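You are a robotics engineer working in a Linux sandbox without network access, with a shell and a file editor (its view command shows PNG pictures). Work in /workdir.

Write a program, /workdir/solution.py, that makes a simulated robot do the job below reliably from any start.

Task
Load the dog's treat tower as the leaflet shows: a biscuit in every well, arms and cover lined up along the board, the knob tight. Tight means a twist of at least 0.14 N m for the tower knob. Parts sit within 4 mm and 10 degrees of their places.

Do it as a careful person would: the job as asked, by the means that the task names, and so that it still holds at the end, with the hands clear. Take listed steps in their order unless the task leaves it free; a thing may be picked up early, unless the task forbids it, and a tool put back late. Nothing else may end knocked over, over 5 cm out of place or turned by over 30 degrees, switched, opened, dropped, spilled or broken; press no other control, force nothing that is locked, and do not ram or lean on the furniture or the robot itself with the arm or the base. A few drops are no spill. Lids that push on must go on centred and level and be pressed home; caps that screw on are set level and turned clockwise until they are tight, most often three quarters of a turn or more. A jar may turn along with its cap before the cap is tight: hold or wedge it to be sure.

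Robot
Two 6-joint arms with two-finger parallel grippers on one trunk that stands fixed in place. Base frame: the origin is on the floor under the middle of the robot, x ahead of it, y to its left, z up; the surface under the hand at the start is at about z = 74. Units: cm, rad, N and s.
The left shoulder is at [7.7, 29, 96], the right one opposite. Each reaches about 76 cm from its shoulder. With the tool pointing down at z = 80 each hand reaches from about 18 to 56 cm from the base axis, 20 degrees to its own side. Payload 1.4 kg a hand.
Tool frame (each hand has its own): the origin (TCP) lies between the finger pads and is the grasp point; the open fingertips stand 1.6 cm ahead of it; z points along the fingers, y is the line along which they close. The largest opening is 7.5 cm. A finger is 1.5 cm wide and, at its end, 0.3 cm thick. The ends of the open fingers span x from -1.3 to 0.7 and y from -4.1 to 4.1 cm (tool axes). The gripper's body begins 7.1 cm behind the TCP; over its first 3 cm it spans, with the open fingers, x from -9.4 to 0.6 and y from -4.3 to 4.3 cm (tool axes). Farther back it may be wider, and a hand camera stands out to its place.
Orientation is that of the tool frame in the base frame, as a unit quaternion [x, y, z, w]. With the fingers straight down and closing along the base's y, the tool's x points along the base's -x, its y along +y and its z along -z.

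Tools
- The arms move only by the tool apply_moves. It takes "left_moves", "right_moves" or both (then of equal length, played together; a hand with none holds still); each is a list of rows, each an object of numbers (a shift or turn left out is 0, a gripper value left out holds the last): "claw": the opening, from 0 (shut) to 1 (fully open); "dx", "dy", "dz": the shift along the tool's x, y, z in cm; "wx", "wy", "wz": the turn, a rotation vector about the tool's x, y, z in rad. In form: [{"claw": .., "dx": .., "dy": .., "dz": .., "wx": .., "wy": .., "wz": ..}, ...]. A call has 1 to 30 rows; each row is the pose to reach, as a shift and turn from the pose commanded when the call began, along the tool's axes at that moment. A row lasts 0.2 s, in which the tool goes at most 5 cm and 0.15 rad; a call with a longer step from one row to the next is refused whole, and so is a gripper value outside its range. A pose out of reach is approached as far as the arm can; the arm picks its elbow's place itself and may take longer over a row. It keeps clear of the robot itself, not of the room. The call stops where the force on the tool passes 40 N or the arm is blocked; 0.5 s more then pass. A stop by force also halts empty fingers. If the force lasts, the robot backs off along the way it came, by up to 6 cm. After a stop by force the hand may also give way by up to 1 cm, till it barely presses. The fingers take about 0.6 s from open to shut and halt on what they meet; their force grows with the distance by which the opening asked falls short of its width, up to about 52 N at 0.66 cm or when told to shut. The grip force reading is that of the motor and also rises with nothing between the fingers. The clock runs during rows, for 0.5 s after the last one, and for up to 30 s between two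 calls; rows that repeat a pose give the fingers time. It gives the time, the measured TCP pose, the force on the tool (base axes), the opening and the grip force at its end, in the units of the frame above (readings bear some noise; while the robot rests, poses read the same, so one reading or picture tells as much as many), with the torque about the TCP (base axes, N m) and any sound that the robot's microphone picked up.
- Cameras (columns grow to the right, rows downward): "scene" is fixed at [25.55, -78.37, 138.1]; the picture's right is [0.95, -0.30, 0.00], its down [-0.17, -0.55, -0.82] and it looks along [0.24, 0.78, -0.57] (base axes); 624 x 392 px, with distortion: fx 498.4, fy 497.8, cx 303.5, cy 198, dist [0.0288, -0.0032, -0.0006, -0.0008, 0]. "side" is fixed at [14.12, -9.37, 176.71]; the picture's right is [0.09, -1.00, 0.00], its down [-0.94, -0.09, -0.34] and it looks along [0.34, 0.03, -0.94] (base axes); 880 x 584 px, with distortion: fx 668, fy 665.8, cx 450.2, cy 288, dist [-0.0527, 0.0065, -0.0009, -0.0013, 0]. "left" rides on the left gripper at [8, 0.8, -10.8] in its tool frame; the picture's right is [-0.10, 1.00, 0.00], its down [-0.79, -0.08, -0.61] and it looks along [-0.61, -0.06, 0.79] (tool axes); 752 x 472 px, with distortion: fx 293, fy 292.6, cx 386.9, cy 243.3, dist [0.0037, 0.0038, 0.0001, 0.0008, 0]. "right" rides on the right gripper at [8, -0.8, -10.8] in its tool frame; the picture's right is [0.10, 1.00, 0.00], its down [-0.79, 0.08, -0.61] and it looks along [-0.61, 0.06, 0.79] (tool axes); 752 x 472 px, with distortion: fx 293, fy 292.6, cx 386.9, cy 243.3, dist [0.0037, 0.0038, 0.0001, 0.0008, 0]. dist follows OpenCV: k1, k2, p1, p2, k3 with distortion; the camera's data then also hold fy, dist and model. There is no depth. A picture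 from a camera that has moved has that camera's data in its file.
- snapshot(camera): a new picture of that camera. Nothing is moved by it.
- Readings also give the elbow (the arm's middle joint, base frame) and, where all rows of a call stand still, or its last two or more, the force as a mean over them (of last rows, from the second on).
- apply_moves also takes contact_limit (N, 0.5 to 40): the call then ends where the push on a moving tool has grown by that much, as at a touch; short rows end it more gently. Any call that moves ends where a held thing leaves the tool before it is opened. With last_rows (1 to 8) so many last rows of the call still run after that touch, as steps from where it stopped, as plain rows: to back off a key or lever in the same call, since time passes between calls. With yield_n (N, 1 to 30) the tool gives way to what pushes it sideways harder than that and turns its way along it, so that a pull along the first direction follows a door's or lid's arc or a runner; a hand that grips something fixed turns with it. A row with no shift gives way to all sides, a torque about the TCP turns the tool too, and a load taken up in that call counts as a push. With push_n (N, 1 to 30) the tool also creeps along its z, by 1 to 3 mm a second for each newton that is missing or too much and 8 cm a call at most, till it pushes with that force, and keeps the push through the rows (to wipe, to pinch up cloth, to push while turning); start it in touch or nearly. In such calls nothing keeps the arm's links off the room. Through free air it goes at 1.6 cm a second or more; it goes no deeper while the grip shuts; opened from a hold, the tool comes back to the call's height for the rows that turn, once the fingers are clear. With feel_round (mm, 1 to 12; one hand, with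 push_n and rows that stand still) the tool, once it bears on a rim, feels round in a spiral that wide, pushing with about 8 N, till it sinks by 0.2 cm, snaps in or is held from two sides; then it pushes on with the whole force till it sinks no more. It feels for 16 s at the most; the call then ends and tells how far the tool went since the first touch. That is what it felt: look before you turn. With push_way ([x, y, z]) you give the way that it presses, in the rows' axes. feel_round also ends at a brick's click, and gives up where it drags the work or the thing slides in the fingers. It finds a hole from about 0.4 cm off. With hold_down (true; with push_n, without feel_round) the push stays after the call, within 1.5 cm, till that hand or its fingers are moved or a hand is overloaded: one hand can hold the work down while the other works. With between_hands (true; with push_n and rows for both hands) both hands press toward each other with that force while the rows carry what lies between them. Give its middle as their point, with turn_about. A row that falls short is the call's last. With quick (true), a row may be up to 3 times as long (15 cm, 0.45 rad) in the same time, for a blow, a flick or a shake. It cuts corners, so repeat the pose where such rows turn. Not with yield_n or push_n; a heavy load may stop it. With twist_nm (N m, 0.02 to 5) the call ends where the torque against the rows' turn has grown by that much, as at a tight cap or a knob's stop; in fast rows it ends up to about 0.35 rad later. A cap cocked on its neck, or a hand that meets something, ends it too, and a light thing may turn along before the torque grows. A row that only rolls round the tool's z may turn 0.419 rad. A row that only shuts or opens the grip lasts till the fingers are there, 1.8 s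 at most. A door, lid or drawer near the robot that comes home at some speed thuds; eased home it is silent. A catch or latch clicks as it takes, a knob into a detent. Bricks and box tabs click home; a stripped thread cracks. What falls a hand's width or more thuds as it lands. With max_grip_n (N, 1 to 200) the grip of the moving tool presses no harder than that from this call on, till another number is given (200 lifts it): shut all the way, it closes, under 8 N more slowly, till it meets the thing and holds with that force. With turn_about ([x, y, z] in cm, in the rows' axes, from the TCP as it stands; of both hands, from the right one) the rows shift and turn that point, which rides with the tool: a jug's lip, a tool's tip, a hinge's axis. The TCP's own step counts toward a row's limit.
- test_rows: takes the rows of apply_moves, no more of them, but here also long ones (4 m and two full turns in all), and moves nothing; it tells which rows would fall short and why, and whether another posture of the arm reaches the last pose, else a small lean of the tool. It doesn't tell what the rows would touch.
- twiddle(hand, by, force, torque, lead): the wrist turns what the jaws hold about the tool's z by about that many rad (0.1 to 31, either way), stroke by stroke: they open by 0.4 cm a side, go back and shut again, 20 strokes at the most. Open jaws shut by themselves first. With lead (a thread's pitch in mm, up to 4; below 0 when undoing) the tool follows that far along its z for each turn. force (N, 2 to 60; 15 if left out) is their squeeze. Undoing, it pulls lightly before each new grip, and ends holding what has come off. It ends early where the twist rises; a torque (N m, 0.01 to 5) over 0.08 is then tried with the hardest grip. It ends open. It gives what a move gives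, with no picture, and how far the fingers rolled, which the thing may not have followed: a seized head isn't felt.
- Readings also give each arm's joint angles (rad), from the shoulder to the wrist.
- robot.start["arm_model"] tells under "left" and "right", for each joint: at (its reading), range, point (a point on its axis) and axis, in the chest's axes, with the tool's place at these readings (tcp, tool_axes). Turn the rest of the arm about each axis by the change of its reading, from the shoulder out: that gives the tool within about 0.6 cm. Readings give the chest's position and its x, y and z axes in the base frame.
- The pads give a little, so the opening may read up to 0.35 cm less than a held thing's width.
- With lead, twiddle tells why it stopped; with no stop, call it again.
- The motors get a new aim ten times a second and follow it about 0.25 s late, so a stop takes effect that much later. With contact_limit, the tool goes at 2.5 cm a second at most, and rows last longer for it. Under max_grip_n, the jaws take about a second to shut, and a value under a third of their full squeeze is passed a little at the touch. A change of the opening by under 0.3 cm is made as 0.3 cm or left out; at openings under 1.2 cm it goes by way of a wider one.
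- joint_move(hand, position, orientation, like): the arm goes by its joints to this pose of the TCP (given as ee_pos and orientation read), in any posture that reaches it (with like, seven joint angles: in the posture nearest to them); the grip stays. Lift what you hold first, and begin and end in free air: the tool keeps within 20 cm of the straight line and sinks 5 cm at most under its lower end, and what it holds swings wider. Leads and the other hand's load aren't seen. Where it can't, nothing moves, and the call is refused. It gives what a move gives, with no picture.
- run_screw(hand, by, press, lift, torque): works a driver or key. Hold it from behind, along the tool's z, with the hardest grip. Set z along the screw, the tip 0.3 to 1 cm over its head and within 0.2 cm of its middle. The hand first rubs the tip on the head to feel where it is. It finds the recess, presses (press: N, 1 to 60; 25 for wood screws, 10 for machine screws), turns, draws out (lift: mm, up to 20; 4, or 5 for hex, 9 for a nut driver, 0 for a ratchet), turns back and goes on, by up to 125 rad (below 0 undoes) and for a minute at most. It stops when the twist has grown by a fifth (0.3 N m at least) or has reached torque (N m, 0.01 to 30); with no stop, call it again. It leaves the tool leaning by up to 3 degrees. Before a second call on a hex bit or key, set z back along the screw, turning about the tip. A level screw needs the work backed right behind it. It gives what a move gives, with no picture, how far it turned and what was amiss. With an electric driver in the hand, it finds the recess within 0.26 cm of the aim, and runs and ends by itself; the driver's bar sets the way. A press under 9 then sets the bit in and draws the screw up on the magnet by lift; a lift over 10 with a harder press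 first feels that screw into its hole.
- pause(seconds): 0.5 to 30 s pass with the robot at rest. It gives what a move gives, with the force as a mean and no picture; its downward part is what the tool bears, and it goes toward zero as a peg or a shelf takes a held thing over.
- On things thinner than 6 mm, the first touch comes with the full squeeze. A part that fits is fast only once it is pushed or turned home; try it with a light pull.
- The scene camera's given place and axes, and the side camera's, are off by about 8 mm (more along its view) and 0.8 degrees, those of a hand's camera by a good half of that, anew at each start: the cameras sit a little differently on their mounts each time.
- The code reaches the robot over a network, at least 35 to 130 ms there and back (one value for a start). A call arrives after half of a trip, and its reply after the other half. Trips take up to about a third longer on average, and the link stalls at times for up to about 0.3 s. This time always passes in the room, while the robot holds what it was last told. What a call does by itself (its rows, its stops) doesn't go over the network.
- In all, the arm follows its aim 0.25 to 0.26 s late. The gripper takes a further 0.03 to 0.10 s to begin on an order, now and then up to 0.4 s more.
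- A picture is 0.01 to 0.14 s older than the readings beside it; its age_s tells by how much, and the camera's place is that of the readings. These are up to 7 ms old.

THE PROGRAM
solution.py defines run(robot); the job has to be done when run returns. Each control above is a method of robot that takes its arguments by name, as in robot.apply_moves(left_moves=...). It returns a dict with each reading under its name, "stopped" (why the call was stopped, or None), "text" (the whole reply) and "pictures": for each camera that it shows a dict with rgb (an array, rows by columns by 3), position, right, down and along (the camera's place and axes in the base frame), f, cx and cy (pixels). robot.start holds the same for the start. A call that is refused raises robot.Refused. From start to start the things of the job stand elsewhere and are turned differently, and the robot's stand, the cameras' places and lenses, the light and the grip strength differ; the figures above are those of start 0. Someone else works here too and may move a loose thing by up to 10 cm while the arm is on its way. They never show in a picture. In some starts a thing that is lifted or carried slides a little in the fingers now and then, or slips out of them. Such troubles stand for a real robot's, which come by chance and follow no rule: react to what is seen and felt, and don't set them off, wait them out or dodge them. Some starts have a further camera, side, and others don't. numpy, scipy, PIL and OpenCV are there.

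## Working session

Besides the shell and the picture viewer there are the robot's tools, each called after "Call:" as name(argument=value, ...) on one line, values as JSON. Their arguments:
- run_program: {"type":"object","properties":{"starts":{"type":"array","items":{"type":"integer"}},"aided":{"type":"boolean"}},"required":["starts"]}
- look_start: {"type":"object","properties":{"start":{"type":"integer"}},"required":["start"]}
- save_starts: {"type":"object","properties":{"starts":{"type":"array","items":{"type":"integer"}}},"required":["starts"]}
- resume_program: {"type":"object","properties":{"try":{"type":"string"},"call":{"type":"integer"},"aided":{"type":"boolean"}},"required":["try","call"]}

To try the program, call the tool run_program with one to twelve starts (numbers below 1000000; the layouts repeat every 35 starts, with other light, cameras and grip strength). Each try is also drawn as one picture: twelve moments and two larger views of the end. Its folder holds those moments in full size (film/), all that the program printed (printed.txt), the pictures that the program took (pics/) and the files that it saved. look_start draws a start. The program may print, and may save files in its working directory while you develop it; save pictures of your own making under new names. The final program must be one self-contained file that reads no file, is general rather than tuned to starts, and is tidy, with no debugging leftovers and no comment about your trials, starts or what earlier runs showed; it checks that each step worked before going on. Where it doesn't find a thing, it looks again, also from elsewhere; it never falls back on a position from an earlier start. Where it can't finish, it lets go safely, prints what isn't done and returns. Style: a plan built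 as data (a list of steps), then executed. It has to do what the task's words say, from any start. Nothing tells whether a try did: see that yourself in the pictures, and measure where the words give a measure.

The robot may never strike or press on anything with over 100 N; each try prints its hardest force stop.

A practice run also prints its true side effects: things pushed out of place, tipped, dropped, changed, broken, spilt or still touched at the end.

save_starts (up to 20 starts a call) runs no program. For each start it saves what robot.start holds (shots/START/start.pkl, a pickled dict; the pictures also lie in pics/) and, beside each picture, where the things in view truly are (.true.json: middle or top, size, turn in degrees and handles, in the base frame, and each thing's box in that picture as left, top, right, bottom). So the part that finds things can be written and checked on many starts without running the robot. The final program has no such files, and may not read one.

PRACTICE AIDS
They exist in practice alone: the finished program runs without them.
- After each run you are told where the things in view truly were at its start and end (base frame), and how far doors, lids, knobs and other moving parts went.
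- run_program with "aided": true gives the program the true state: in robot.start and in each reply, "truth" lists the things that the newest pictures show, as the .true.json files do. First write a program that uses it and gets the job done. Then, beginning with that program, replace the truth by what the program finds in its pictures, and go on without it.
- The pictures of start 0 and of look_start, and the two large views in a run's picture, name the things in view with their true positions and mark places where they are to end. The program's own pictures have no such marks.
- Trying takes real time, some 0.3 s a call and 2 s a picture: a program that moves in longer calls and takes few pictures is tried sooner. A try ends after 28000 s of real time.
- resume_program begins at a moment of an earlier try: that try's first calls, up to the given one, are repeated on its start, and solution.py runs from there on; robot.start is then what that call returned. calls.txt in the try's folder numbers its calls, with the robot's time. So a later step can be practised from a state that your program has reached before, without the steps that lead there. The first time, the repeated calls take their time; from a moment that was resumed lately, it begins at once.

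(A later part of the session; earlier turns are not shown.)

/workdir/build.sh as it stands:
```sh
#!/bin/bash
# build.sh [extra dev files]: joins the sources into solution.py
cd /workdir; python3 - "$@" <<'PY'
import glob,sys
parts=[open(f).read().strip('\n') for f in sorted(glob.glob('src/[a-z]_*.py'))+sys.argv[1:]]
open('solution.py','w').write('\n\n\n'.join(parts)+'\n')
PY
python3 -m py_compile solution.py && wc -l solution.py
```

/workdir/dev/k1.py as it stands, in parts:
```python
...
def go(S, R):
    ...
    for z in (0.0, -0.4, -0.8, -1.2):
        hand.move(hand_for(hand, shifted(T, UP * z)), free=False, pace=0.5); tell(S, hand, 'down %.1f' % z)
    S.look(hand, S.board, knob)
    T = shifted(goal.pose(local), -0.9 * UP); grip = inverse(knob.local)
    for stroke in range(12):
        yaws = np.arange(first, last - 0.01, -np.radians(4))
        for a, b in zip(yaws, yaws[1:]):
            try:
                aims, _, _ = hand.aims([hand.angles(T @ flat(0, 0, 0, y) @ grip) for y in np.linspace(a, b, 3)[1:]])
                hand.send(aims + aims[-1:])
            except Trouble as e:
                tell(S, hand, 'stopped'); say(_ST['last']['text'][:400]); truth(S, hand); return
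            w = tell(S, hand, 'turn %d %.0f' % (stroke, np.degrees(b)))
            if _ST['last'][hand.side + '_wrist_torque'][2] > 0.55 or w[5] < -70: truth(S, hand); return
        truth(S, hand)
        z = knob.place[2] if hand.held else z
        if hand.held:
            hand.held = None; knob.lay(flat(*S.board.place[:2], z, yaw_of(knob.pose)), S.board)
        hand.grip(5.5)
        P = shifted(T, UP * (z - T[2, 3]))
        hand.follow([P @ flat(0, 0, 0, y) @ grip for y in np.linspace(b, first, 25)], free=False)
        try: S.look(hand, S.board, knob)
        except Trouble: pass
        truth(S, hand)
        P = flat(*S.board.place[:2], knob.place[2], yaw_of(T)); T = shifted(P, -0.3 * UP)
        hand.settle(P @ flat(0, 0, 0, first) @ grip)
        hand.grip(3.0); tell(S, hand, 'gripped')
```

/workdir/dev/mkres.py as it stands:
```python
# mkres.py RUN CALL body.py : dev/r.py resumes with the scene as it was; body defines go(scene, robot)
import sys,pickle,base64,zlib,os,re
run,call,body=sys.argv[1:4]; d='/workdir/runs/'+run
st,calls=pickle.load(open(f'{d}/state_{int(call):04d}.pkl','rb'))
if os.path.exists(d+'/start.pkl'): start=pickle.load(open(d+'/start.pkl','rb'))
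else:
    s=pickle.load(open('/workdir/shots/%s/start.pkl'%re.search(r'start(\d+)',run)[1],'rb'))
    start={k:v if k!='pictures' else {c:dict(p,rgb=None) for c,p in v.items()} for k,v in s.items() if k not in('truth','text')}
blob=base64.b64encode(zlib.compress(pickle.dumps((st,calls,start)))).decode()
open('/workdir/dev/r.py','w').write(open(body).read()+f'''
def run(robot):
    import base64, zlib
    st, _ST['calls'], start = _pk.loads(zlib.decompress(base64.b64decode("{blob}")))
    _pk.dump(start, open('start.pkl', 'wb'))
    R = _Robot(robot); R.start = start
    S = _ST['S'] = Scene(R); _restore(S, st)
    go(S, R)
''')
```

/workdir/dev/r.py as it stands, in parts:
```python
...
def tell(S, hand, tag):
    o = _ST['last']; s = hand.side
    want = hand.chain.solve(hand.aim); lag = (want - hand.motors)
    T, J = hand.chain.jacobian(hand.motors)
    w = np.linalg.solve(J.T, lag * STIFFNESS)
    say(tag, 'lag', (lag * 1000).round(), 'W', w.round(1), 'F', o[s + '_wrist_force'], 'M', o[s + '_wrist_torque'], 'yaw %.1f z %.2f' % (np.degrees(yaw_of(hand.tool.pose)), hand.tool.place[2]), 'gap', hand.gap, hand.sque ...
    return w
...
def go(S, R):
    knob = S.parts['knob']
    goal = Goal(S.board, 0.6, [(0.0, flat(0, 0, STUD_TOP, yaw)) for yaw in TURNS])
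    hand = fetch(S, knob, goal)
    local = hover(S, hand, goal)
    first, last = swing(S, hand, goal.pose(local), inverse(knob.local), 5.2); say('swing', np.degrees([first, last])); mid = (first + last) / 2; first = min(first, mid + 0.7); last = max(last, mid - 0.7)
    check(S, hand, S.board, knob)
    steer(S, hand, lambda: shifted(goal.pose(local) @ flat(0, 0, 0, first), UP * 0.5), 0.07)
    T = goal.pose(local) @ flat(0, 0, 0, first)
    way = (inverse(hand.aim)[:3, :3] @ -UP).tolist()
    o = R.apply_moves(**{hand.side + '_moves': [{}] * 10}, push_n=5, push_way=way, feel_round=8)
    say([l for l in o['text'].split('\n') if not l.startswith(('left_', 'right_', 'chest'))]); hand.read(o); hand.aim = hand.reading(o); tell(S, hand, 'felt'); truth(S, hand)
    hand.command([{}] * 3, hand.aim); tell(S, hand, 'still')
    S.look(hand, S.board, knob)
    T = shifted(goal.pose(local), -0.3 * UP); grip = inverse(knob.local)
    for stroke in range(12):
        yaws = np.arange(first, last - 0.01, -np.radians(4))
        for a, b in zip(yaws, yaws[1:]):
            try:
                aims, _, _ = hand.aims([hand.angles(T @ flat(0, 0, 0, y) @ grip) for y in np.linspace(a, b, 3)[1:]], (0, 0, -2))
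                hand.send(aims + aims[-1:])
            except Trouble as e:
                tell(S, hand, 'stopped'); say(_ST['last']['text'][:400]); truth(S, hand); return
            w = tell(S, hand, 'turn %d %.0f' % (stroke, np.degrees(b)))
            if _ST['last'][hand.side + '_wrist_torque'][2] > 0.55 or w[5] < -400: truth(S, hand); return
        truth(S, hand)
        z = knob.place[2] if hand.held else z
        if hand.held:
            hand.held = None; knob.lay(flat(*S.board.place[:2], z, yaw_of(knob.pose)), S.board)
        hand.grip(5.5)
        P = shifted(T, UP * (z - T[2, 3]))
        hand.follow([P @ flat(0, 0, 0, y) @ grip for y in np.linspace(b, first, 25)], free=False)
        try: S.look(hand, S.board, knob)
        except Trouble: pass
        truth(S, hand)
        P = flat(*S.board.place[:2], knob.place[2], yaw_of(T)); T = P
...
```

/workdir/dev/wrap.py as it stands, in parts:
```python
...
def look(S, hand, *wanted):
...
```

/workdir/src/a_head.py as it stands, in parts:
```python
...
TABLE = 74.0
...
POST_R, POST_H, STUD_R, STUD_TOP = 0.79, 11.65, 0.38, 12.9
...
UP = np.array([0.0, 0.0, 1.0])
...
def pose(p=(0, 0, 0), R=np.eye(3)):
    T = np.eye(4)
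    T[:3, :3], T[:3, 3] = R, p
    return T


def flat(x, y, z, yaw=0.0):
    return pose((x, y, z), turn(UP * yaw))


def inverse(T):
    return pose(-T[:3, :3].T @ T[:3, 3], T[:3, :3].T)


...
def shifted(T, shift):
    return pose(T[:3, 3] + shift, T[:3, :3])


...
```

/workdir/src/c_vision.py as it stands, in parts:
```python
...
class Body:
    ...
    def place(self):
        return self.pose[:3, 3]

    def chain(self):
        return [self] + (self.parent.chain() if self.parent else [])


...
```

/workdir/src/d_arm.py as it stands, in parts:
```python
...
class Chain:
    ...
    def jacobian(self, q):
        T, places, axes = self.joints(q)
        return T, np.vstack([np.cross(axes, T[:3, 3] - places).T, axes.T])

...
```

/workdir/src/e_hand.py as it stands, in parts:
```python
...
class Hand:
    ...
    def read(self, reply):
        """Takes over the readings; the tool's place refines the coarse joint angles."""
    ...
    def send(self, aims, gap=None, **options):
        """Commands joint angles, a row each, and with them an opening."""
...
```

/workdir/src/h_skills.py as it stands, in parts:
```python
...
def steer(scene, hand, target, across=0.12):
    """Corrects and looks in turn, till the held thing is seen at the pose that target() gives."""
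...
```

```bash
cd /workdir && ls runs | tail -1; cut -c1-470 runs/031_start4/log.txt | sed 's/  */ /g' | awk 'NR>6' | cut -d' ' -f4- | sed 's/W \[.* \([-0-9.]*\) *\] F/W\1 F/; s/gap.*//' > /tmp/l.txt; wc -l /tmp/l.txt; head -70 /tmp/l.txt
```

```text
031_start4
27 /tmp/l.txt
look 4 l d[-0. -0. 0.1 0.3 -0.5 0.1] board 0.76/264 knob 0.86/34 est[-0.06 0.23 14.7 ] true[ 0.01 0.3 14.6 ] yaw -83.8/83 tilt 0.8/2 0.2s
look 5 l d[-0. -0. 0. -0. -0.2 0. ] board 0.76/263 knob 0.83/34 est[-0.07 0.05 14.64] true[ 0. 0.1 14.5] yaw -85.7/80 tilt 0.6/1 0.2s
['time: 752.7', "left joints allow a turn about the tool's z of: [2.618, -1.396]", 'the left tool went since the first touch: [-0.05, 0.1, -0.16]']
felt lag [-0. -1. 2. -2. -1. -0.] W-11.4 F [0.4, -5.3, 5.8] M [0.53, 0.0, -0.06] yaw -177.2 z 89.65 
treat [55.3, -1.2, 80.4] -88.0 0 [74.0, 86.9] 
white [55.3, -1.2, 85.1] -88.0 0 [84.4, 85.8] 
tower [55.3, -1.2, 87.8] -11.0 0 [86.6, 89.1] {}
still lag [-0. -1. 2. -2. -1. -0.] W-11.9 F [0.4, -3.8, 5.7] M [0.44, 0.03, -0.09] yaw -177.2 z 89.65 
look 6 l d[-0. -0.1 0.2 -0.1 -0.3 -0. ] board 0.69/252 knob 0.84/35 est[ 0.02 0.1 14.05] true[-0. 0. 13.8] yaw -88.7/77 tilt 3.6/0 0.3s
turn 0 71 lag [-11. -1. -15. 39. -36. -34.] W18.8 F [-1.2, -3.8, 5.6] M [0.44, -0.13, 0.05] yaw -176.4 z 89.83 
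turn 0 67 lag [ -8. -9. 7. 14. -24. -36.] W-98.2 F [0.9, -4.6, 6.6] M [0.27, -0.17, 0.06] yaw 179.7 z 89.89 
turn 0 63 lag [ -7. -7. 3. 21. -20. -31.] W-64.4 F [1.1, -5.9, 5.8] M [0.35, -0.15, 0.07] yaw 175.5 z 89.88 
turn 0 59 lag [ -6. -4. -6. 32. -17. -27.] W-25.2 F [2.2, -5.6, 5.6] M [0.42, 0.09, 0.07] yaw 171.3 z 89.90 
turn 0 55 lag [ -7. -6. 1. 26. -20. -34.] W-55.9 F [1.3, -5.1, 4.7] M [0.35, -0.01, 0.04] yaw 167.7 z 89.89 
turn 0 51 lag [ -6. -8. 4. 24. -16. -32.] W-52.3 F [1.5, -5.5, 6.0] M [0.28, -0.08, 0.01] yaw 163.5 z 89.88 
turn 0 47 lag [ -7. 22. 1. 29. -17. -34.] W-44.4 F [-0.3, -3.8, 8.9] M [0.36, 0.04, 0.08] yaw 159.6 z 89.77 
turn 0 43 lag [ -5. 20. -10. 23. -12. -32.] W-43.9 F [-1.7, -1.8, 8.5] M [0.26, -0.11, 0.06] yaw 155.5 z 89.80 
turn 0 39 lag [ -5. 49. -27. 56. -12. -35.] W-78.9 F [-2.2, -2.9, 6.8] M [0.31, -0.13, 0.05] yaw 151.7 z 89.69 
turn 0 35 lag [ -4. 51. -32. 62. -8. -32.] W-114.3 F [-2.6, -1.7, 5.7] M [0.33, -0.08, 0.04] yaw 147.5 z 89.68 
turn 0 31 lag [ -4. 55. -42. 75. -8. -34.] W-175.3 F [-1.4, -1.5, 5.5] M [0.31, -0.07, 0.02] yaw 143.5 z 89.66 
turn 0 27 lag [ -3. 59. -54. 88. -3. -32.] W-252.1 F [-4.6, -0.7, 4.7] M [0.13, -0.13, 0.08] yaw 139.4 z 89.65 
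turn 0 23 lag [ -3. 58. -54. 89. -1. -34.] W-308.7 F [-5.8, 0.2, 6.2] M [0.25, -0.18, 0.08] yaw 135.5 z 89.62 
turn 0 19 lag [ -1. 59. -59. 94. 3. -33.] W-387.7 F [-5.3, 0.1, 4.8] M [0.0, -0.23, 0.04] yaw 131.3 z 89.61 
turn 0 15 lag [ -1. 65. -72. 108. 4. -37.] W-527.9 F [-4.3, -1.1, 6.1] M [0.15, -0.06, 0.09] yaw 127.3 z 89.63 
treat [55.3, -1.2, 80.4] -88.0 0 [74.0, 86.9] 
white [55.3, -1.2, 85.1] -88.0 0 [84.4, 85.8] 
tower [55.3, -1.2, 87.8] -66.0 0 [86.6, 89.0] {}
```

```bash
cd /workdir/dev && python3 - <<'E'
s=open('k1.py').read()
a=s.index("    steer(S, hand, lambda")
s=s[:a]+'''    def dip(d):
        T, J = hand.chain.jacobian(hand.links + hand.offset)
        q = hand.links + np.eye(6)[1] * -d / J[2, 1]
        aims, _, m = hand.aims([hand.links + (q - hand.links) * k for k in (0.25, 0.5, 0.75, 1, 1)], (0, 0, -1.0 * (d > 0)))
        hand.links = q; hand.send(aims)
    for off in [(0.55, 0), (0, 0.4), (-0.3, 0), (0, -0.2), (0.1, 0.1), (0, 0), (0, 0)]:
        try: steer(S, hand, lambda: shifted(goal.pose(local) @ flat(0, 0, 0, first), (*off, 0.4)), 0.07)
        except Trouble: pass
        z = knob.place[2] - TABLE
        for d in (z - STUD_TOP + 0.5, 0.7):
            dip(d); tell(S, hand, 'dip'); S.look(hand, S.board, knob)
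        dip(-1.0); tell(S, hand, 'up'); S.look(hand, S.board, knob)
'''
open('k3.py','w').write(s)
E
python3 mkres.py 026_start4 422 k3.py && ../build.sh dev/wrap.py dev/r.py
```

```text
1754 solution.py
```

Call:
resume_program(try="026_start4", call=422, aided=true)

```text
start 4: the program ran to its end; ended at 860 s after 126 calls; force stops 0; side effects: dt knob is still touched; picture: runs/032_start4/film.png
truly, at the start (base frame, cm): treat tower board middle [55.4, -1.2, 80.4], turned -89.0 degrees; blue swivel arm middle [56.9, -22.4, 75.2], turned -10.0 degrees; dog biscuit middle [32.4, 7.3, 74.7], turned 15.0 degrees; dog biscuit middle [35.7, 0.0, 74.7], turned -93.0 degrees; yellow swivel arm middle [48.8, 36.0, 75.2], turned -18.0 degrees; dog biscuit middle [38.7, 25.3, 74.7], turned 174.0 degrees; dog biscuit middle [29.8, 13.1, 74.7], turned 17.0 degrees; green swivel arm middle [54.7, -37.0, 75.2], turned 153.0 degrees; dog biscuit middle [39.6, -17.5, 74.7], turned 169.0 degrees; dog biscuit middle [30.5, -0.4, 74.7], turned -12.0 degrees; white swivel cover middle [54.3, 22.9, 74.7], turned 6.0 degrees; tower knob middle [40.9, -6.7, 75.2], turned -24.0 degrees
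truly, at the end (base frame, cm): treat tower board middle [55.2, -1.2, 80.4], turned -89.0 degrees; blue swivel arm middle [55.2, -1.3, 78.4], turned 92.0 degrees; yellow swivel arm middle [55.2, -1.3, 80.8], turned -88.0 degrees; green swivel arm middle [55.2, -1.3, 83.2], turned -89.0 degrees; white swivel cover middle [55.2, -1.3, 85.1], turned -89.0 degrees; tower knob middle [55.5, -1.4, 91.1], turned -4.0 degrees; treat tower leaflet middle [81.1, 10.8, 87.3], turned -93.0 degrees; scrap tray middle [48.0, -52.2, 75.1], turned -90.0 degrees; thumb nut middle [48.5, -70.0, 86.0], turned -90.0 degrees; stove fan head middle [46.7, -70.0, 83.0], turned -90.0 degrees
```

```bash
cd /workdir && ls runs | tail -1; cut -c1-470 runs/032_start4/log.txt | sed 's/  */ /g' | awk 'NR>6' | cut -d' ' -f4- | sed 's/W \[.* \([-0-9.]*\) *\] F/F/; s/gap.*//; s/ l d.*est/ est/; s/yaw.*tilt/tilt/' > /tmp/l.txt; wc -l /tmp/l.txt; head -70 /tmp/l.txt
```

```text
032_start4
54 /tmp/l.txt
look 4 est[ 0.03 -0.47 14.74] true[ 0.09 -0.4 14.7 ] tilt 0.9/1 0.3s
dip lag [ 0. 44. -5. 11. -7. 1.] F [-1.2, 1.6, 2.0] M [0.04, 0.02, 0.02] yaw -175.0 z 89.15 
look 5 est[ 0.12 -0.32 14.19] true[ 0.19 -0.3 14.1 ] tilt 1.2/1 0.2s
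dip lag [ 1. 48. -4. 13. -8. -0.] F [-2.7, 2.2, 3.6] M [0.02, 0.02, 0.01] yaw -174.9 z 89.32 
look 6 est[ 0.11 -0.33 14.19] true[ 0.19 -0.3 14.1 ] tilt 1.3/1 0.3s
up lag [ -0. -40. -4. -1. -4. 2.] F [2.6, -2.4, -1.5] M [-0.04, 0.0, -0.01] yaw -174.2 z 90.24 
look 7 est[ 0.08 -0.42 14.74] true[ 0.09 -0.4 14.7 ] tilt 0.9/1 0.3s
look 8 est[ 0.29 0.01 14.51] true[ 0.3 -0.01 14.4 ] tilt 1.5/1 0.2s
dip lag [-1. 45. -7. 13. -6. 1.] F [-4.0, 4.7, 3.4] M [-0.03, 0.02, -0.03] yaw -175.3 z 89.15 
look 9 est[ 0.36 0.06 14.19] true[ 0.4 0.09 14.1 ] tilt 1.9/2 0.3s
dip lag [-1. 48. -4. 13. -6. 1.] F [-2.5, 2.9, 3.3] M [0.01, 0.03, -0.03] yaw -175.1 z 89.36 
look 10 est[ 0.37 0.05 14.19] true[ 0.4 0.09 14.1 ] tilt 2.0/2 0.3s
up lag [ 0. -39. -3. -1. -1. 1.] F [2.7, -2.3, -1.6] M [0.02, -0.01, 0.04] yaw -174.4 z 90.34 
look 11 est[ 0.31 0.01 14.83] true[ 0.3 -0.01 14.7 ] tilt 1.2/1 0.3s
look 12 est[-0.1 0.22 14.65] true[ 0.01 0.3 14.6 ] tilt 1.7/2 0.3s
dip lag [-1. 45. -6. 15. -4. 0.] F [-1.8, 0.7, 2.4] M [0.03, 0.0, 0.02] yaw -177.4 z 89.19 
look 13 est[-0.08 0.24 14.19] true[ 0.01 0.3 14.1 ] tilt 2.2/2 0.3s
dip lag [-1. 48. -4. 13. -3. 0.] F [-2.8, 0.5, 2.4] M [0.02, 0.03, 0.0] yaw -177.5 z 89.37 
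look 14 est[-0.09 0.26 14.19] true[ 0.01 0.3 14.1 ] tilt 2.2/2 0.3s
up lag [ -0. -39. -3. -1. -0. -0.] F [4.0, -4.5, 0.0] M [0.04, 0.02, 0.0] yaw -177.0 z 90.31 
look 15 est[-0.12 0.14 14.81] true[ 0.01 0.3 14.8 ] tilt 1.6/2 0.3s
look 16 est[-0.29 0. 14.37] true[-0.2 0.1 14.3] tilt 0.4/0 0.3s
dip lag [ 1. 41. -7. 19. -6. 3.] F [-2.6, 1.8, 3.1] M [-0.05, -0.06, -0.04] yaw -176.0 z 88.88 
look 17 est[-0.01 -0.03 13.91] true[ 0. -0. 13.8] tilt 0.6/0 0.3s
dip lag [ 0. 50. -4. 14. -3. 1.] F [-4.2, 3.4, 3.3] M [-0.04, -0.03, -0.04] yaw -176.0 z 89.11 
look 18 est[-0.02 -0.07 13.9 ] true[ 0. -0. 13.8] tilt 0.4/0 0.3s
up lag [ -0. -50. -3. -0. 0. 1.] F [4.2, -2.9, -1.7] M [-0.05, -0.05, -0.01] yaw -175.8 z 89.53 
look 19 est[-0.02 -0.03 13.92] true[ 0. -0. 13.9] tilt 0.5/0 0.2s
look 20 est[-0.02 -0.03 14.96] true[ 0. -0. 14.9] tilt 0.6/1 0.3s
look 21 est[ 0.09 -0.04 14.68] true[ 0.1 -0. 14.6] tilt 1.0/1 0.3s
dip lag [-2. 43. -6. 22. 2. -1.] F [-1.0, 0.9, 1.8] M [0.18, 0.11, -0.02] yaw -174.6 z 88.98 
look 22 est[-0. -0.01 13.94] true[ 0. 0. 13.8] tilt 0.2/0 0.2s
dip lag [-2. 50. -4. 15. -1. -4.] F [-4.3, 4.0, 3.3] M [0.11, 0.1, -0.01] yaw -174.6 z 89.06 
look 23 est[-0.01 -0.02 13.94] true[ 0. 0. 13.8] tilt 0.4/0 0.2s
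up lag [ 1. -53. -4. -0. 3. -2.] F [2.1, -4.6, -2.4] M [0.02, -0.01, 0.03] yaw -174.5 z 89.56 
look 24 est[ 0.01 -0.02 13.94] true[ 0. 0. 13.8] tilt 0.3/0 0.3s
look 25 est[-0.05 -0.06 13.91] true[ 0. 0. 13.8] tilt 0.4/0 0.3s
look 26 est[-0.04 -0.05 13.92] true[ 0. 0. 13.8] tilt 0.6/0 0.3s
look 27 est[-0.04 -0.08 13.9 ] true[ 0. 0. 13.8] tilt 0.9/0 0.2s
look 28 est[ 0.03 0.16 14.52] true[ 0.1 0.2 14.4] tilt 1.2/1 0.2s
look 29 est[-0.04 0.12 14.41] true[ 0. 0.1 14.3] tilt 1.1/1 0.2s
dip lag [ 0. 41. -11. 25. 4. -10.] F [-3.3, 3.1, 1.6] M [-0.03, -0.01, 0.01] yaw -173.8 z 89.08 
look 30 est[ 0.05 0.25 14.18] true[ 0.11 0.3 14.1 ] tilt 0.6/1 0.3s
dip lag [ 0. 43. -3. 23. 5. -9.] F [-2.3, 2.2, 2.9] M [-0.02, -0.02, 0.0] yaw -173.8 z 89.36 
look 31 est[ 0.05 0.26 14.18] true[ 0.11 0.3 14.1 ] tilt 0.7/1 0.3s
up lag [ 1. -38. -3. 3. 8. -11.] F [4.0, -2.8, -0.2] M [-0.02, -0.02, 0.02] yaw -171.9 z 92.18 
look 32 est[-0.04 0.07 16.68] true[ 0. 0.1 16.6] tilt 2.9/3 0.2s
look 33 est[ 0.02 -0.02 14.78] true[ 0.1 -0. 14.7] tilt 1.0/1 0.3s
dip lag [-0. 40. -9. 26. 4. -9.] F [-0.7, -0.3, -0.4] M [0.09, -0.03, 0.01] yaw -173.8 z 88.93 
look 34 est[ 0.02 0.01 13.96] true[ 0. 0. 13.8] tilt 0.1/0 0.3s
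dip lag [ 1. 48. -8. 20. 2. -11.] F [-3.0, 1.7, 2.7] M [0.04, 0.02, 0.03] yaw -173.7 z 89.12 
look 35 est[ 0.02 -0.01 13.95] true[ 0. 0. 13.8] tilt 0.0/0 0.2s
up lag [ -0. -25. -4. -1. 5. -8.] F [1.8, -1.8, -0.8] M [-0.01, 0.06, 0.06] yaw -171.5 z 92.66 
look 36 est[-0.15 -0.23 17.16] true[-0.21 -0.3 17.1 ] tilt 3.1/3 0.2s
```

```bash
cd /workdir/dev && python3 - <<'E'
s=open('k1.py').read()
a=s.index("    steer(S, hand, lambda"); b=s.index("    for stroke in range(12)")
s=s[:a]+'''    def dip(d):
        T, J = hand.chain.jacobian(hand.links + hand.offset)
        q = hand.links + np.eye(6)[1] * -d / J[2, 1]
        aims, _, m = hand.aims([hand.links + (q - hand.links) * k for k in (0.25, 0.5, 0.75, 1, 1)], (0, 0, -1.0 * (d > 0)))
        hand.links = q; hand.send(aims)
    for _ in range(5):
        steer(S, hand, lambda: shifted(goal.pose(local) @ flat(0, 0, 0, first), UP * 0.4), 0.07)
        dip(knob.place[2] - TABLE - STUD_TOP + 0.6); S.look(hand, S.board, knob)
        if knob.place[2] < TABLE + STUD_TOP: break
        dip(-0.8)
    T = shifted(goal.pose(local), UP * (knob.place[2] - TABLE - STUD_TOP)); grip = inverse(knob.local)
'''+s[b:]
s=s.replace("np.linspace(a, b, 3)[1:]])","np.linspace(a, b, 3)[1:]], (0, 0, -1))")
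s=s.replace("w[5] < -70","w[5] < -200").replace("T = shifted(P, -0.3 * UP)","T = P").replace("torque'][2] > 0.55","torque'][2] > 0.4")
s=s.replace("""        z = knob.place[2] if hand.held else z
""","""        S.look(hand, S.board, knob); z = knob.place[2]
""")
open('k4.py','w').write(s)
E
python3 mkres.py 026_start4 422 k4.py && ../build.sh dev/wrap.py dev/r.py
```

```text
1776 solution.py
```

Call:
resume_program(try="026_start4", call=422, aided=true)

```text
start 4: the program ran to its end; ended at 734 s after 16 calls; force stops 0; side effects: dt knob is still touched; picture: runs/033_start4/film.png
truly, at the start (base frame, cm): treat tower board middle [55.4, -1.2, 80.4], turned -89.0 degrees; blue swivel arm middle [56.9, -22.4, 75.2], turned -10.0 degrees; dog biscuit middle [32.4, 7.3, 74.7], turned 15.0 degrees; dog biscuit middle [35.7, 0.0, 74.7], turned -93.0 degrees; yellow swivel arm middle [48.8, 36.0, 75.2], turned -18.0 degrees; dog biscuit middle [38.7, 25.3, 74.7], turned 174.0 degrees; dog biscuit middle [29.8, 13.1, 74.7], turned 17.0 degrees; green swivel arm middle [54.7, -37.0, 75.2], turned 153.0 degrees; dog biscuit middle [39.6, -17.5, 74.7], turned 169.0 degrees; dog biscuit middle [30.5, -0.4, 74.7], turned -12.0 degrees; white swivel cover middle [54.3, 22.9, 74.7], turned 6.0 degrees; tower knob middle [40.9, -6.7, 75.2], turned -24.0 degrees
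truly, at the end (base frame, cm): treat tower board middle [55.3, -1.3, 80.4], turned -88.0 degrees; blue swivel arm middle [55.3, -1.3, 78.4], turned 92.0 degrees; yellow swivel arm middle [55.3, -1.3, 80.8], turned -87.0 degrees; green swivel arm middle [55.4, -1.3, 83.2], turned -88.0 degrees; white swivel cover middle [55.4, -1.3, 85.1], turned -87.0 degrees; tower knob middle [55.3, -1.3, 87.8], turned -8.0 degrees; treat tower leaflet middle [81.1, 10.8, 87.3], turned -93.0 degrees; scrap tray middle [48.0, -52.2, 75.1], turned -90.0 degrees; thumb nut middle [48.5, -70.0, 86.0], turned -90.0 degrees; stove fan head middle [46.7, -70.0, 83.0], turned -90.0 degrees
```

```bash
cd /workdir && ls runs | tail -1; cut -c1-470 runs/033_start4/log.txt | sed 's/  */ /g' | awk 'NR>6' | cut -d' ' -f4- | sed 's/W \[.* \([-0-9.]*\) *\] F/W\1 F/; s/gap.*//; s/ l d.*est/ est/; s/yaw.*tilt/tilt/' > /tmp/l.txt; wc -l /tmp/l.txt; grep -v '^turn' /tmp/l.txt | grep -v -E '^(white|treat)' | head -50; grep '^turn' /tmp/l.txt | head -20; echo; tail -22 /tmp/l.txt
```

```text
033_start4
6 /tmp/l.txt
look 4 est[ 0.05 0.09 14.65] true[ 0.1 0.2 14.6] tilt 0.9/1 0.3s
look 5 est[-0.04 0.03 13.94] true[ 0. 0. 13.8] tilt 1.0/0 0.3s
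tower [55.3, -1.3, 87.8] -8.0 0 [86.6, 89.1] {}
turn 0 76 lag [ -8. -28. 24. -13. -32. -26.] W-272.3 F [2.3, -3.0, 0.7] M [-0.15, -0.29, 0.12] yaw -177.7 z 89.34 

look 4 est[ 0.05 0.09 14.65] true[ 0.1 0.2 14.6] tilt 0.9/1 0.3s
look 5 est[-0.04 0.03 13.94] true[ 0. 0. 13.8] tilt 1.0/0 0.3s
turn 0 76 lag [ -8. -28. 24. -13. -32. -26.] W-272.3 F [2.3, -3.0, 0.7] M [-0.15, -0.29, 0.12] yaw -177.7 z 89.34 
treat [55.3, -1.3, 80.4] -88.0 0 [74.0, 86.9] 
white [55.4, -1.3, 85.1] -87.0 0 [84.4, 85.8] 
tower [55.3, -1.3, 87.8] -8.0 0 [86.6, 89.1] {}
```

```bash
cd /workdir/dev && python3 - <<'E'
s=open('k4.py').read()
s=s.replace(" or w[5] < -200"," or abs(_ST['short'][5]) > 0.06").replace("aims, _, _ = hand.aims([hand.angles","aims, _, mm = hand.aims([hand.angles").replace("hand.send(aims + aims[-1:])","hand.send(aims + aims[-1:]); _ST['short'] = mm - hand.motors")
s=s.replace("lag = (want - hand.motors)","lag = _ST.get('short', np.zeros(6))")
open('k4.py','w').write(s)
E
python3 mkres.py 026_start4 422 k4.py && ../build.sh dev/wrap.py dev/r.py
```

```text
1776 solution.py
```

Call:
resume_program(try="026_start4", call=422, aided=true)

```text
start 4: the program ran to its end; ended at 1170 s after 375 calls; force stops 0; side effects: dt knob is still touched; picture: runs/034_start4/film.png
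truly, at the start (base frame, cm): treat tower board middle [55.4, -1.2, 80.4], turned -89.0 degrees; blue swivel arm middle [56.9, -22.4, 75.2], turned -10.0 degrees; dog biscuit middle [32.4, 7.3, 74.7], turned 15.0 degrees; dog biscuit middle [35.7, 0.0, 74.7], turned -93.0 degrees; yellow swivel arm middle [48.8, 36.0, 75.2], turned -18.0 degrees; dog biscuit middle [38.7, 25.3, 74.7], turned 174.0 degrees; dog biscuit middle [29.8, 13.1, 74.7], turned 17.0 degrees; green swivel arm middle [54.7, -37.0, 75.2], turned 153.0 degrees; dog biscuit middle [39.6, -17.5, 74.7], turned 169.0 degrees; dog biscuit middle [30.5, -0.4, 74.7], turned -12.0 degrees; white swivel cover middle [54.3, 22.9, 74.7], turned 6.0 degrees; tower knob middle [40.9, -6.7, 75.2], turned -24.0 degrees
truly, at the end (base frame, cm): treat tower board middle [55.4, -1.3, 80.4], turned -89.0 degrees; blue swivel arm middle [55.4, -1.3, 78.4], turned 91.0 degrees; yellow swivel arm middle [55.4, -1.3, 80.8], turned -88.0 degrees; green swivel arm middle [55.4, -1.3, 83.2], turned -89.0 degrees; white swivel cover middle [55.3, -1.3, 85.1], turned -88.0 degrees; tower knob middle [55.4, -1.3, 87.5], turned 118.0 degrees; treat tower leaflet middle [81.1, 10.8, 87.3], turned -93.0 degrees; scrap tray middle [48.0, -52.2, 75.1], turned -90.0 degrees; thumb nut middle [48.5, -70.0, 86.0], turned -90.0 degrees; stove fan head middle [46.7, -70.0, 83.0], turned -90.0 degrees
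```

```bash
cd /workdir && ls runs | tail -1; cut -c1-470 runs/034_start4/log.txt | sed 's/  */ /g' | awk 'NR>6' | cut -d' ' -f4- | sed 's/W \[.* \([-0-9.]*\) *\] F/W\1 F/; s/gap.*//; s/ l d.*est/ est/; s/yaw.*tilt/tilt/' > /tmp/l.txt; wc -l /tmp/l.txt; grep -v '^turn' /tmp/l.txt | grep -v -E '^(white|treat)' | head -50; grep '^turn' /tmp/l.txt | head -20; echo; tail -22 /tmp/l.txt
```

```text
034_start4
351 /tmp/l.txt
look 4 est[ 0.12 0.05 14.57] true[ 0.2 0.2 14.5] tilt 0.6/1 0.3s
look 5 est[ 0.03 0.06 14.58] true[ 0.1 0.2 14.5] tilt 1.3/1 0.3s
look 6 est[ 0. 0.01 13.94] true[ 0. -0. 13.8] tilt 0.6/0 0.3s
tower [55.4, -1.3, 87.8] -89.0 0 [86.6, 89.0] {}
look 7 est[-0.05 -0.02 13.85] true[ 0. -0. 13.8] tilt 0.5/0 0.2s
look 8 est[-0. 0. 13.9] true[ 0. -0. 13.8] tilt 0.0/0 0.3s
tower [55.4, -1.3, 87.8] -89.0 0 [86.6, 89.0] {}
gripped lag [ -1. 8. -16. 15. -5. 3.] W F [1.1, -0.8, 0.3] M [0.1, 0.09, -0.02] yaw -175.8 z 89.18 
tower [55.4, -1.3, 87.8] -168.0 0 [86.6, 89.0] {}
look 9 est[-0. 0. 13.82] true[ 0. -0. 13.8] tilt 0.0/0 0.2s
look 10 est[-0. 0. 13.87] true[ 0. -0. 13.8] tilt 0.0/0 0.2s
tower [55.4, -1.3, 87.8] -168.0 0 [86.6, 89.0] {}
gripped lag [ -0. 5. -12. 9. -2. 2.] W94.2 F [-1.1, 0.9, 0.3] M [0.0, 0.0, 0.01] yaw -175.6 z 89.12 
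tower [55.4, -1.3, 87.8] 112.0 0 [86.6, 89.0] {}
look 11 est[-0. 0. 13.8] true[ 0. -0. 13.8] tilt 0.0/0 0.3s
look 12 est[-0. 0. 13.84] true[ 0. -0. 13.8] tilt 0.0/0 0.3s
tower [55.4, -1.3, 87.8] 112.0 0 [86.6, 89.0] {}
gripped lag [ 1. -2. 1. -2. 0. 7.] W-4.7 F [-0.3, 0.3, -0.3] M [-0.06, 0.01, -0.02] yaw -175.2 z 88.98 
tower [55.4, -1.3, 87.7] 32.0 0 [86.5, 88.9] {}
look 13 est[-0. 0. 13.76] true[ 0. -0. 13.7] tilt 0.0/0 0.2s
look 14 est[-0. 0. 13.81] true[ 0. -0. 13.7] tilt 0.0/0 0.3s
tower [55.4, -1.3, 87.7] 32.0 0 [86.5, 88.9] {}
gripped lag [-2. -1. -5. 3. -0. 7.] W33.1 F [0.2, 0.4, -0.3] M [0.18, 0.01, 0.0] yaw -175.4 z 89.08 
tower [55.4, -1.3, 87.7] -47.0 0 [86.5, 88.9] {}
look 15 est[-0. 0. 13.74] true[ 0. -0. 13.7] tilt 0.0/0 0.3s
look 16 est[-0. 0. 13.78] true[ 0. -0. 13.7] tilt 0.0/0 0.3s
tower [55.4, -1.3, 87.7] -47.0 0 [86.5, 88.9] {}
gripped lag [ -1. 8. -21. 21. -0. 1.] W165.6 F [-0.3, -0.6, 0.4] M [-0.05, 0.02, -0.02] yaw -175.3 z 88.93 
tower [55.4, -1.3, 87.7] -127.0 0 [86.5, 88.9] {}
look 17 est[-0. 0. 13.7] true[ 0. -0. 13.7] tilt 0.0/0 0.2s
look 18 est[-0. 0. 13.76] true[ 0. -0. 13.7] tilt 0.0/0 0.3s
tower [55.4, -1.3, 87.7] -127.0 0 [86.5, 88.9] {}
gripped lag [ 1. 0. -7. 6. 3. 5.] W59.5 F [1.3, -1.0, 0.6] M [0.08, 0.05, 0.01] yaw -175.5 z 89.02 
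tower [55.4, -1.3, 87.7] 154.0 0 [86.5, 88.9] {}
look 19 est[-0. 0. 13.68] true[ 0. -0. 13.7] tilt 0.0/0 0.2s
look 20 est[-0. 0. 13.73] true[ 0. -0. 13.7] tilt 0.0/0 0.3s
tower [55.4, -1.3, 87.7] 154.0 0 [86.5, 88.9] {}
gripped lag [ 0. 8. -19. 19. -1. 0.] W F [0.0, -2.1, 1.1] M [0.07, -0.02, 0.05] yaw -175.3 z 88.70 
tower [55.4, -1.3, 87.6] 74.0 0 [86.4, 88.8] {}
look 21 est[-0. 0. 13.65] true[ 0. -0. 13.6] tilt 0.0/0 0.2s
look 22 est[-0. 0. 13.7] true[ 0. -0. 13.6] tilt 0.0/0 0.3s
tower [55.4, -1.3, 87.6] 74.0 0 [86.4, 88.8] {}
gripped lag [ 3. -3. -5. 0. 1. 14.] W F [0.9, -0.9, 1.9] M [0.15, -0.01, 0.01] yaw -176.0 z 88.84 
tower [55.4, -1.3, 87.6] -5.0 0 [86.4, 88.8] {}
look 23 est[-0. 0. 13.62] true[ 0. -0. 13.6] tilt 0.0/0 0.3s
look 24 est[-0. 0. 13.67] true[ 0. -0. 13.6] tilt 0.0/0 0.3s
tower [55.4, -1.3, 87.6] -5.0 0 [86.4, 88.8] {}
gripped lag [ 4. 8. -21. 13. 1. 3.] W F [2.3, -3.1, 2.0] M [0.04, 0.02, 0.01] yaw -175.7 z 88.78 
tower [55.4, -1.3, 87.6] -84.0 0 [86.4, 88.8] {}
look 25 est[-0. 0. 13.59] true[ 0. -0. 13.6] tilt 0.0/0 0.3s
turn 0 76 lag [ 0. 2. 3. -1. -8. -2.] W-17.5 F [1.3, -2.7, 1.1] M [-0.07, -0.38, 0.09] yaw -178.7 z 89.32 
turn 0 72 lag [-0. -1. 9. -6. -9. -3.] W F [3.6, -3.5, 2.3] M [-0.11, -0.32, 0.1] yaw 177.3 z 89.32 
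turn 0 68 lag [ 2. 3. 2. -0. -1. 6.] W3.6 F [3.5, -4.1, 1.7] M [0.05, 0.03, 0.07] yaw 172.8 z 89.32 
turn 0 64 lag [ 1. 4. -2. 5. -3. 6.] W16.3 F [5.5, -3.8, 0.3] M [0.16, 0.2, 0.08] yaw 168.7 z 89.32 
turn 0 60 lag [ 2. 5. -3. 6. -0. 8.] W21.7 F [3.6, -3.1, 1.2] M [0.14, 0.08, 0.08] yaw 164.6 z 89.32 
turn 0 56 lag [ 1. 3. 0. 3. -1. 8.] W10.4 F [3.8, -2.6, 1.1] M [0.06, -0.03, 0.08] yaw 160.5 z 89.31 
turn 0 52 lag [ 0. 2. 3. -2. -5. 5.] W-2.5 F [2.9, -3.1, 1.6] M [0.02, -0.12, 0.1] yaw 156.6 z 89.32 
turn 0 48 lag [ 1. 2. 6. -5. -1. 8.] W5.5 F [3.4, -2.8, 0.8] M [0.07, -0.06, 0.1] yaw 152.5 z 89.32 
turn 0 44 lag [ 2. -2. 7. -5. 1. 9.] W F [1.0, -1.1, 4.1] M [0.11, -0.12, 0.1] yaw 148.3 z 89.19 
turn 0 40 lag [ 1. 0. 6. -4. -0. 8.] W F [0.2, -2.2, -0.8] M [0.11, -0.06, 0.08] yaw 144.4 z 89.23 
turn 0 36 lag [ 0. 1. -3. 5. -2. 8.] W-0.4 F [-3.3, 0.8, 0.6] M [0.23, 0.12, 0.05] yaw 140.3 z 89.08 
turn 0 32 lag [-1. 2. -4. 5. -6. 5.] W-12.5 F [-4.4, 0.4, 0.1] M [0.2, 0.03, 0.09] yaw 136.5 z 89.09 
turn 0 28 lag [-1. 3. -7. 10. -6. 3.] W-28.8 F [-3.7, 1.3, 0.5] M [0.22, 0.09, 0.08] yaw 132.6 z 89.09 
turn 0 24 lag [-0. 4. -8. 9. -4. 5.] W-33.6 F [-4.0, 0.6, 1.5] M [0.24, 0.02, 0.07] yaw 128.4 z 89.08 
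turn 0 20 lag [-0. 4. -8. 8. -2. 8.] W-36.5 F [-4.7, 1.1, 0.2] M [0.06, -0.07, 0.11] yaw 124.2 z 89.10 
turn 0 16 lag [ 0. 2. -4. 5. -2. 10.] W-15.7 F [-4.9, 2.8, 0.4] M [0.04, -0.11, 0.09] yaw 120.1 z 89.09 
turn 0 12 lag [-0. 2. -3. 3. -3. 9.] W-19.6 F [-4.7, 1.8, 0.2] M [0.06, -0.17, 0.09] yaw 116.2 z 89.10 
turn 0 8 lag [ -1. 6. -12. 12. -7. 2.] W-108.9 F [-4.6, 0.3, 0.5] M [0.3, 0.04, 0.08] yaw 112.5 z 89.08 
turn 0 4 lag [ -1. 8. -15. 14. -7. 2.] W-155.4 F [-5.7, 1.3, 0.7] M [0.15, -0.06, 0.08] yaw 108.5 z 89.08 
turn 0 0 lag [ -1. 8. -16. 15. -5. 3.] W-184.7 F [-6.0, 0.9, 0.7] M [0.24, 0.04, 0.09] yaw 104.4 z 89.08 

turn 11 48 lag [ 4. 1. -6. 5. 5. -3.] W12.2 F [0.4, -1.4, 3.6] M [-0.11, -0.1, 0.09] yaw 153.5 z 88.67 
turn 11 44 lag [ 5. -0. -2. 1. 7. -1.] W12.2 F [0.1, 0.1, 2.9] M [-0.08, -0.06, 0.1] yaw 149.3 z 88.68 
turn 11 40 lag [ 5. 1. -5. 3. 8. 0.] W10.8 F [-0.1, -0.3, -0.4] M [-0.03, -0.04, 0.05] yaw 145.3 z 88.69 
turn 11 36 lag [ 5. -0. -7. 4. 8. 2.] W6.9 F [-2.9, 0.4, -0.2] M [-0.03, -0.03, 0.07] yaw 141.2 z 88.55 
turn 11 32 lag [ 4. 4. -17. 17. 2. -6.] W-36.6 F [-3.6, 0.5, 1.0] M [0.09, 0.26, 0.1] yaw 137.6 z 88.56 
turn 11 28 lag [ 5. 1. -9. 7. 7. 2.] W-10.9 F [-4.4, 2.1, 0.0] M [-0.15, -0.12, 0.06] yaw 133.2 z 88.56 
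turn 11 24 lag [ 3. 5. -20. 20. -3. -10.] W-82.9 F [-3.1, 1.0, 0.6] M [0.12, 0.26, 0.06] yaw 129.8 z 88.56 
turn 11 20 lag [ 4. 3. -14. 13. 5. -0.] W-55.4 F [-3.5, 1.0, 0.1] M [-0.02, 0.04, 0.08] yaw 125.2 z 88.56 
turn 11 16 lag [ 4. 2. -14. 13. 3. -3.] W-70.4 F [-4.3, 1.6, 0.9] M [-0.09, 0.04, 0.09] yaw 121.4 z 88.56 
turn 11 12 lag [ 4. 4. -18. 16. 3. -5.] W-110.8 F [-3.5, 0.5, -0.1] M [0.06, 0.07, 0.07] yaw 117.5 z 88.54 
turn 11 8 lag [ 4. 3. -15. 13. 5. -1.] W F [-5.0, 1.1, 0.0] M [-0.01, 0.03, 0.11] yaw 113.3 z 88.55 
turn 11 4 lag [ 4. 2. -14. 12. 3. -2.] W-113.5 F [-4.7, 0.9, -0.1] M [-0.05, 0.03, 0.11] yaw 109.4 z 88.53 
turn 11 0 lag [ 3. 7. -23. 21. -2. -10.] W-250.5 F [-4.8, 0.4, 0.3] M [0.16, 0.23, 0.1] yaw 105.8 z 88.55 
treat [55.4, -1.3, 80.4] -89.0 0 [74.0, 86.9] 
white [55.3, -1.3, 85.1] -88.0 0 [84.4, 85.8] 
tower [55.4, -1.3, 87.5] 118.0 0 [86.3, 88.7] {}
look 29 est[-0. 0. 13.55] true[ 0. -0. 13.5] tilt 0.0/0 0.2s
look 30 est[-0. 0. 13.6] true[ 0. -0. 13.5] tilt 0.0/0 0.2s
treat [55.4, -1.3, 80.4] -89.0 0 [74.0, 86.9] 
white [55.3, -1.3, 85.1] -88.0 0 [84.4, 85.8] 
tower [55.4, -1.3, 87.5] 118.0 0 [86.3, 88.7] {}
gripped lag [ 3. 7. -23. 21. -2. -10.] W156.9 F [0.8, -1.1, 0.8] M [-0.08, -0.06, -0.05] yaw -174.8 z 89.06 
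```

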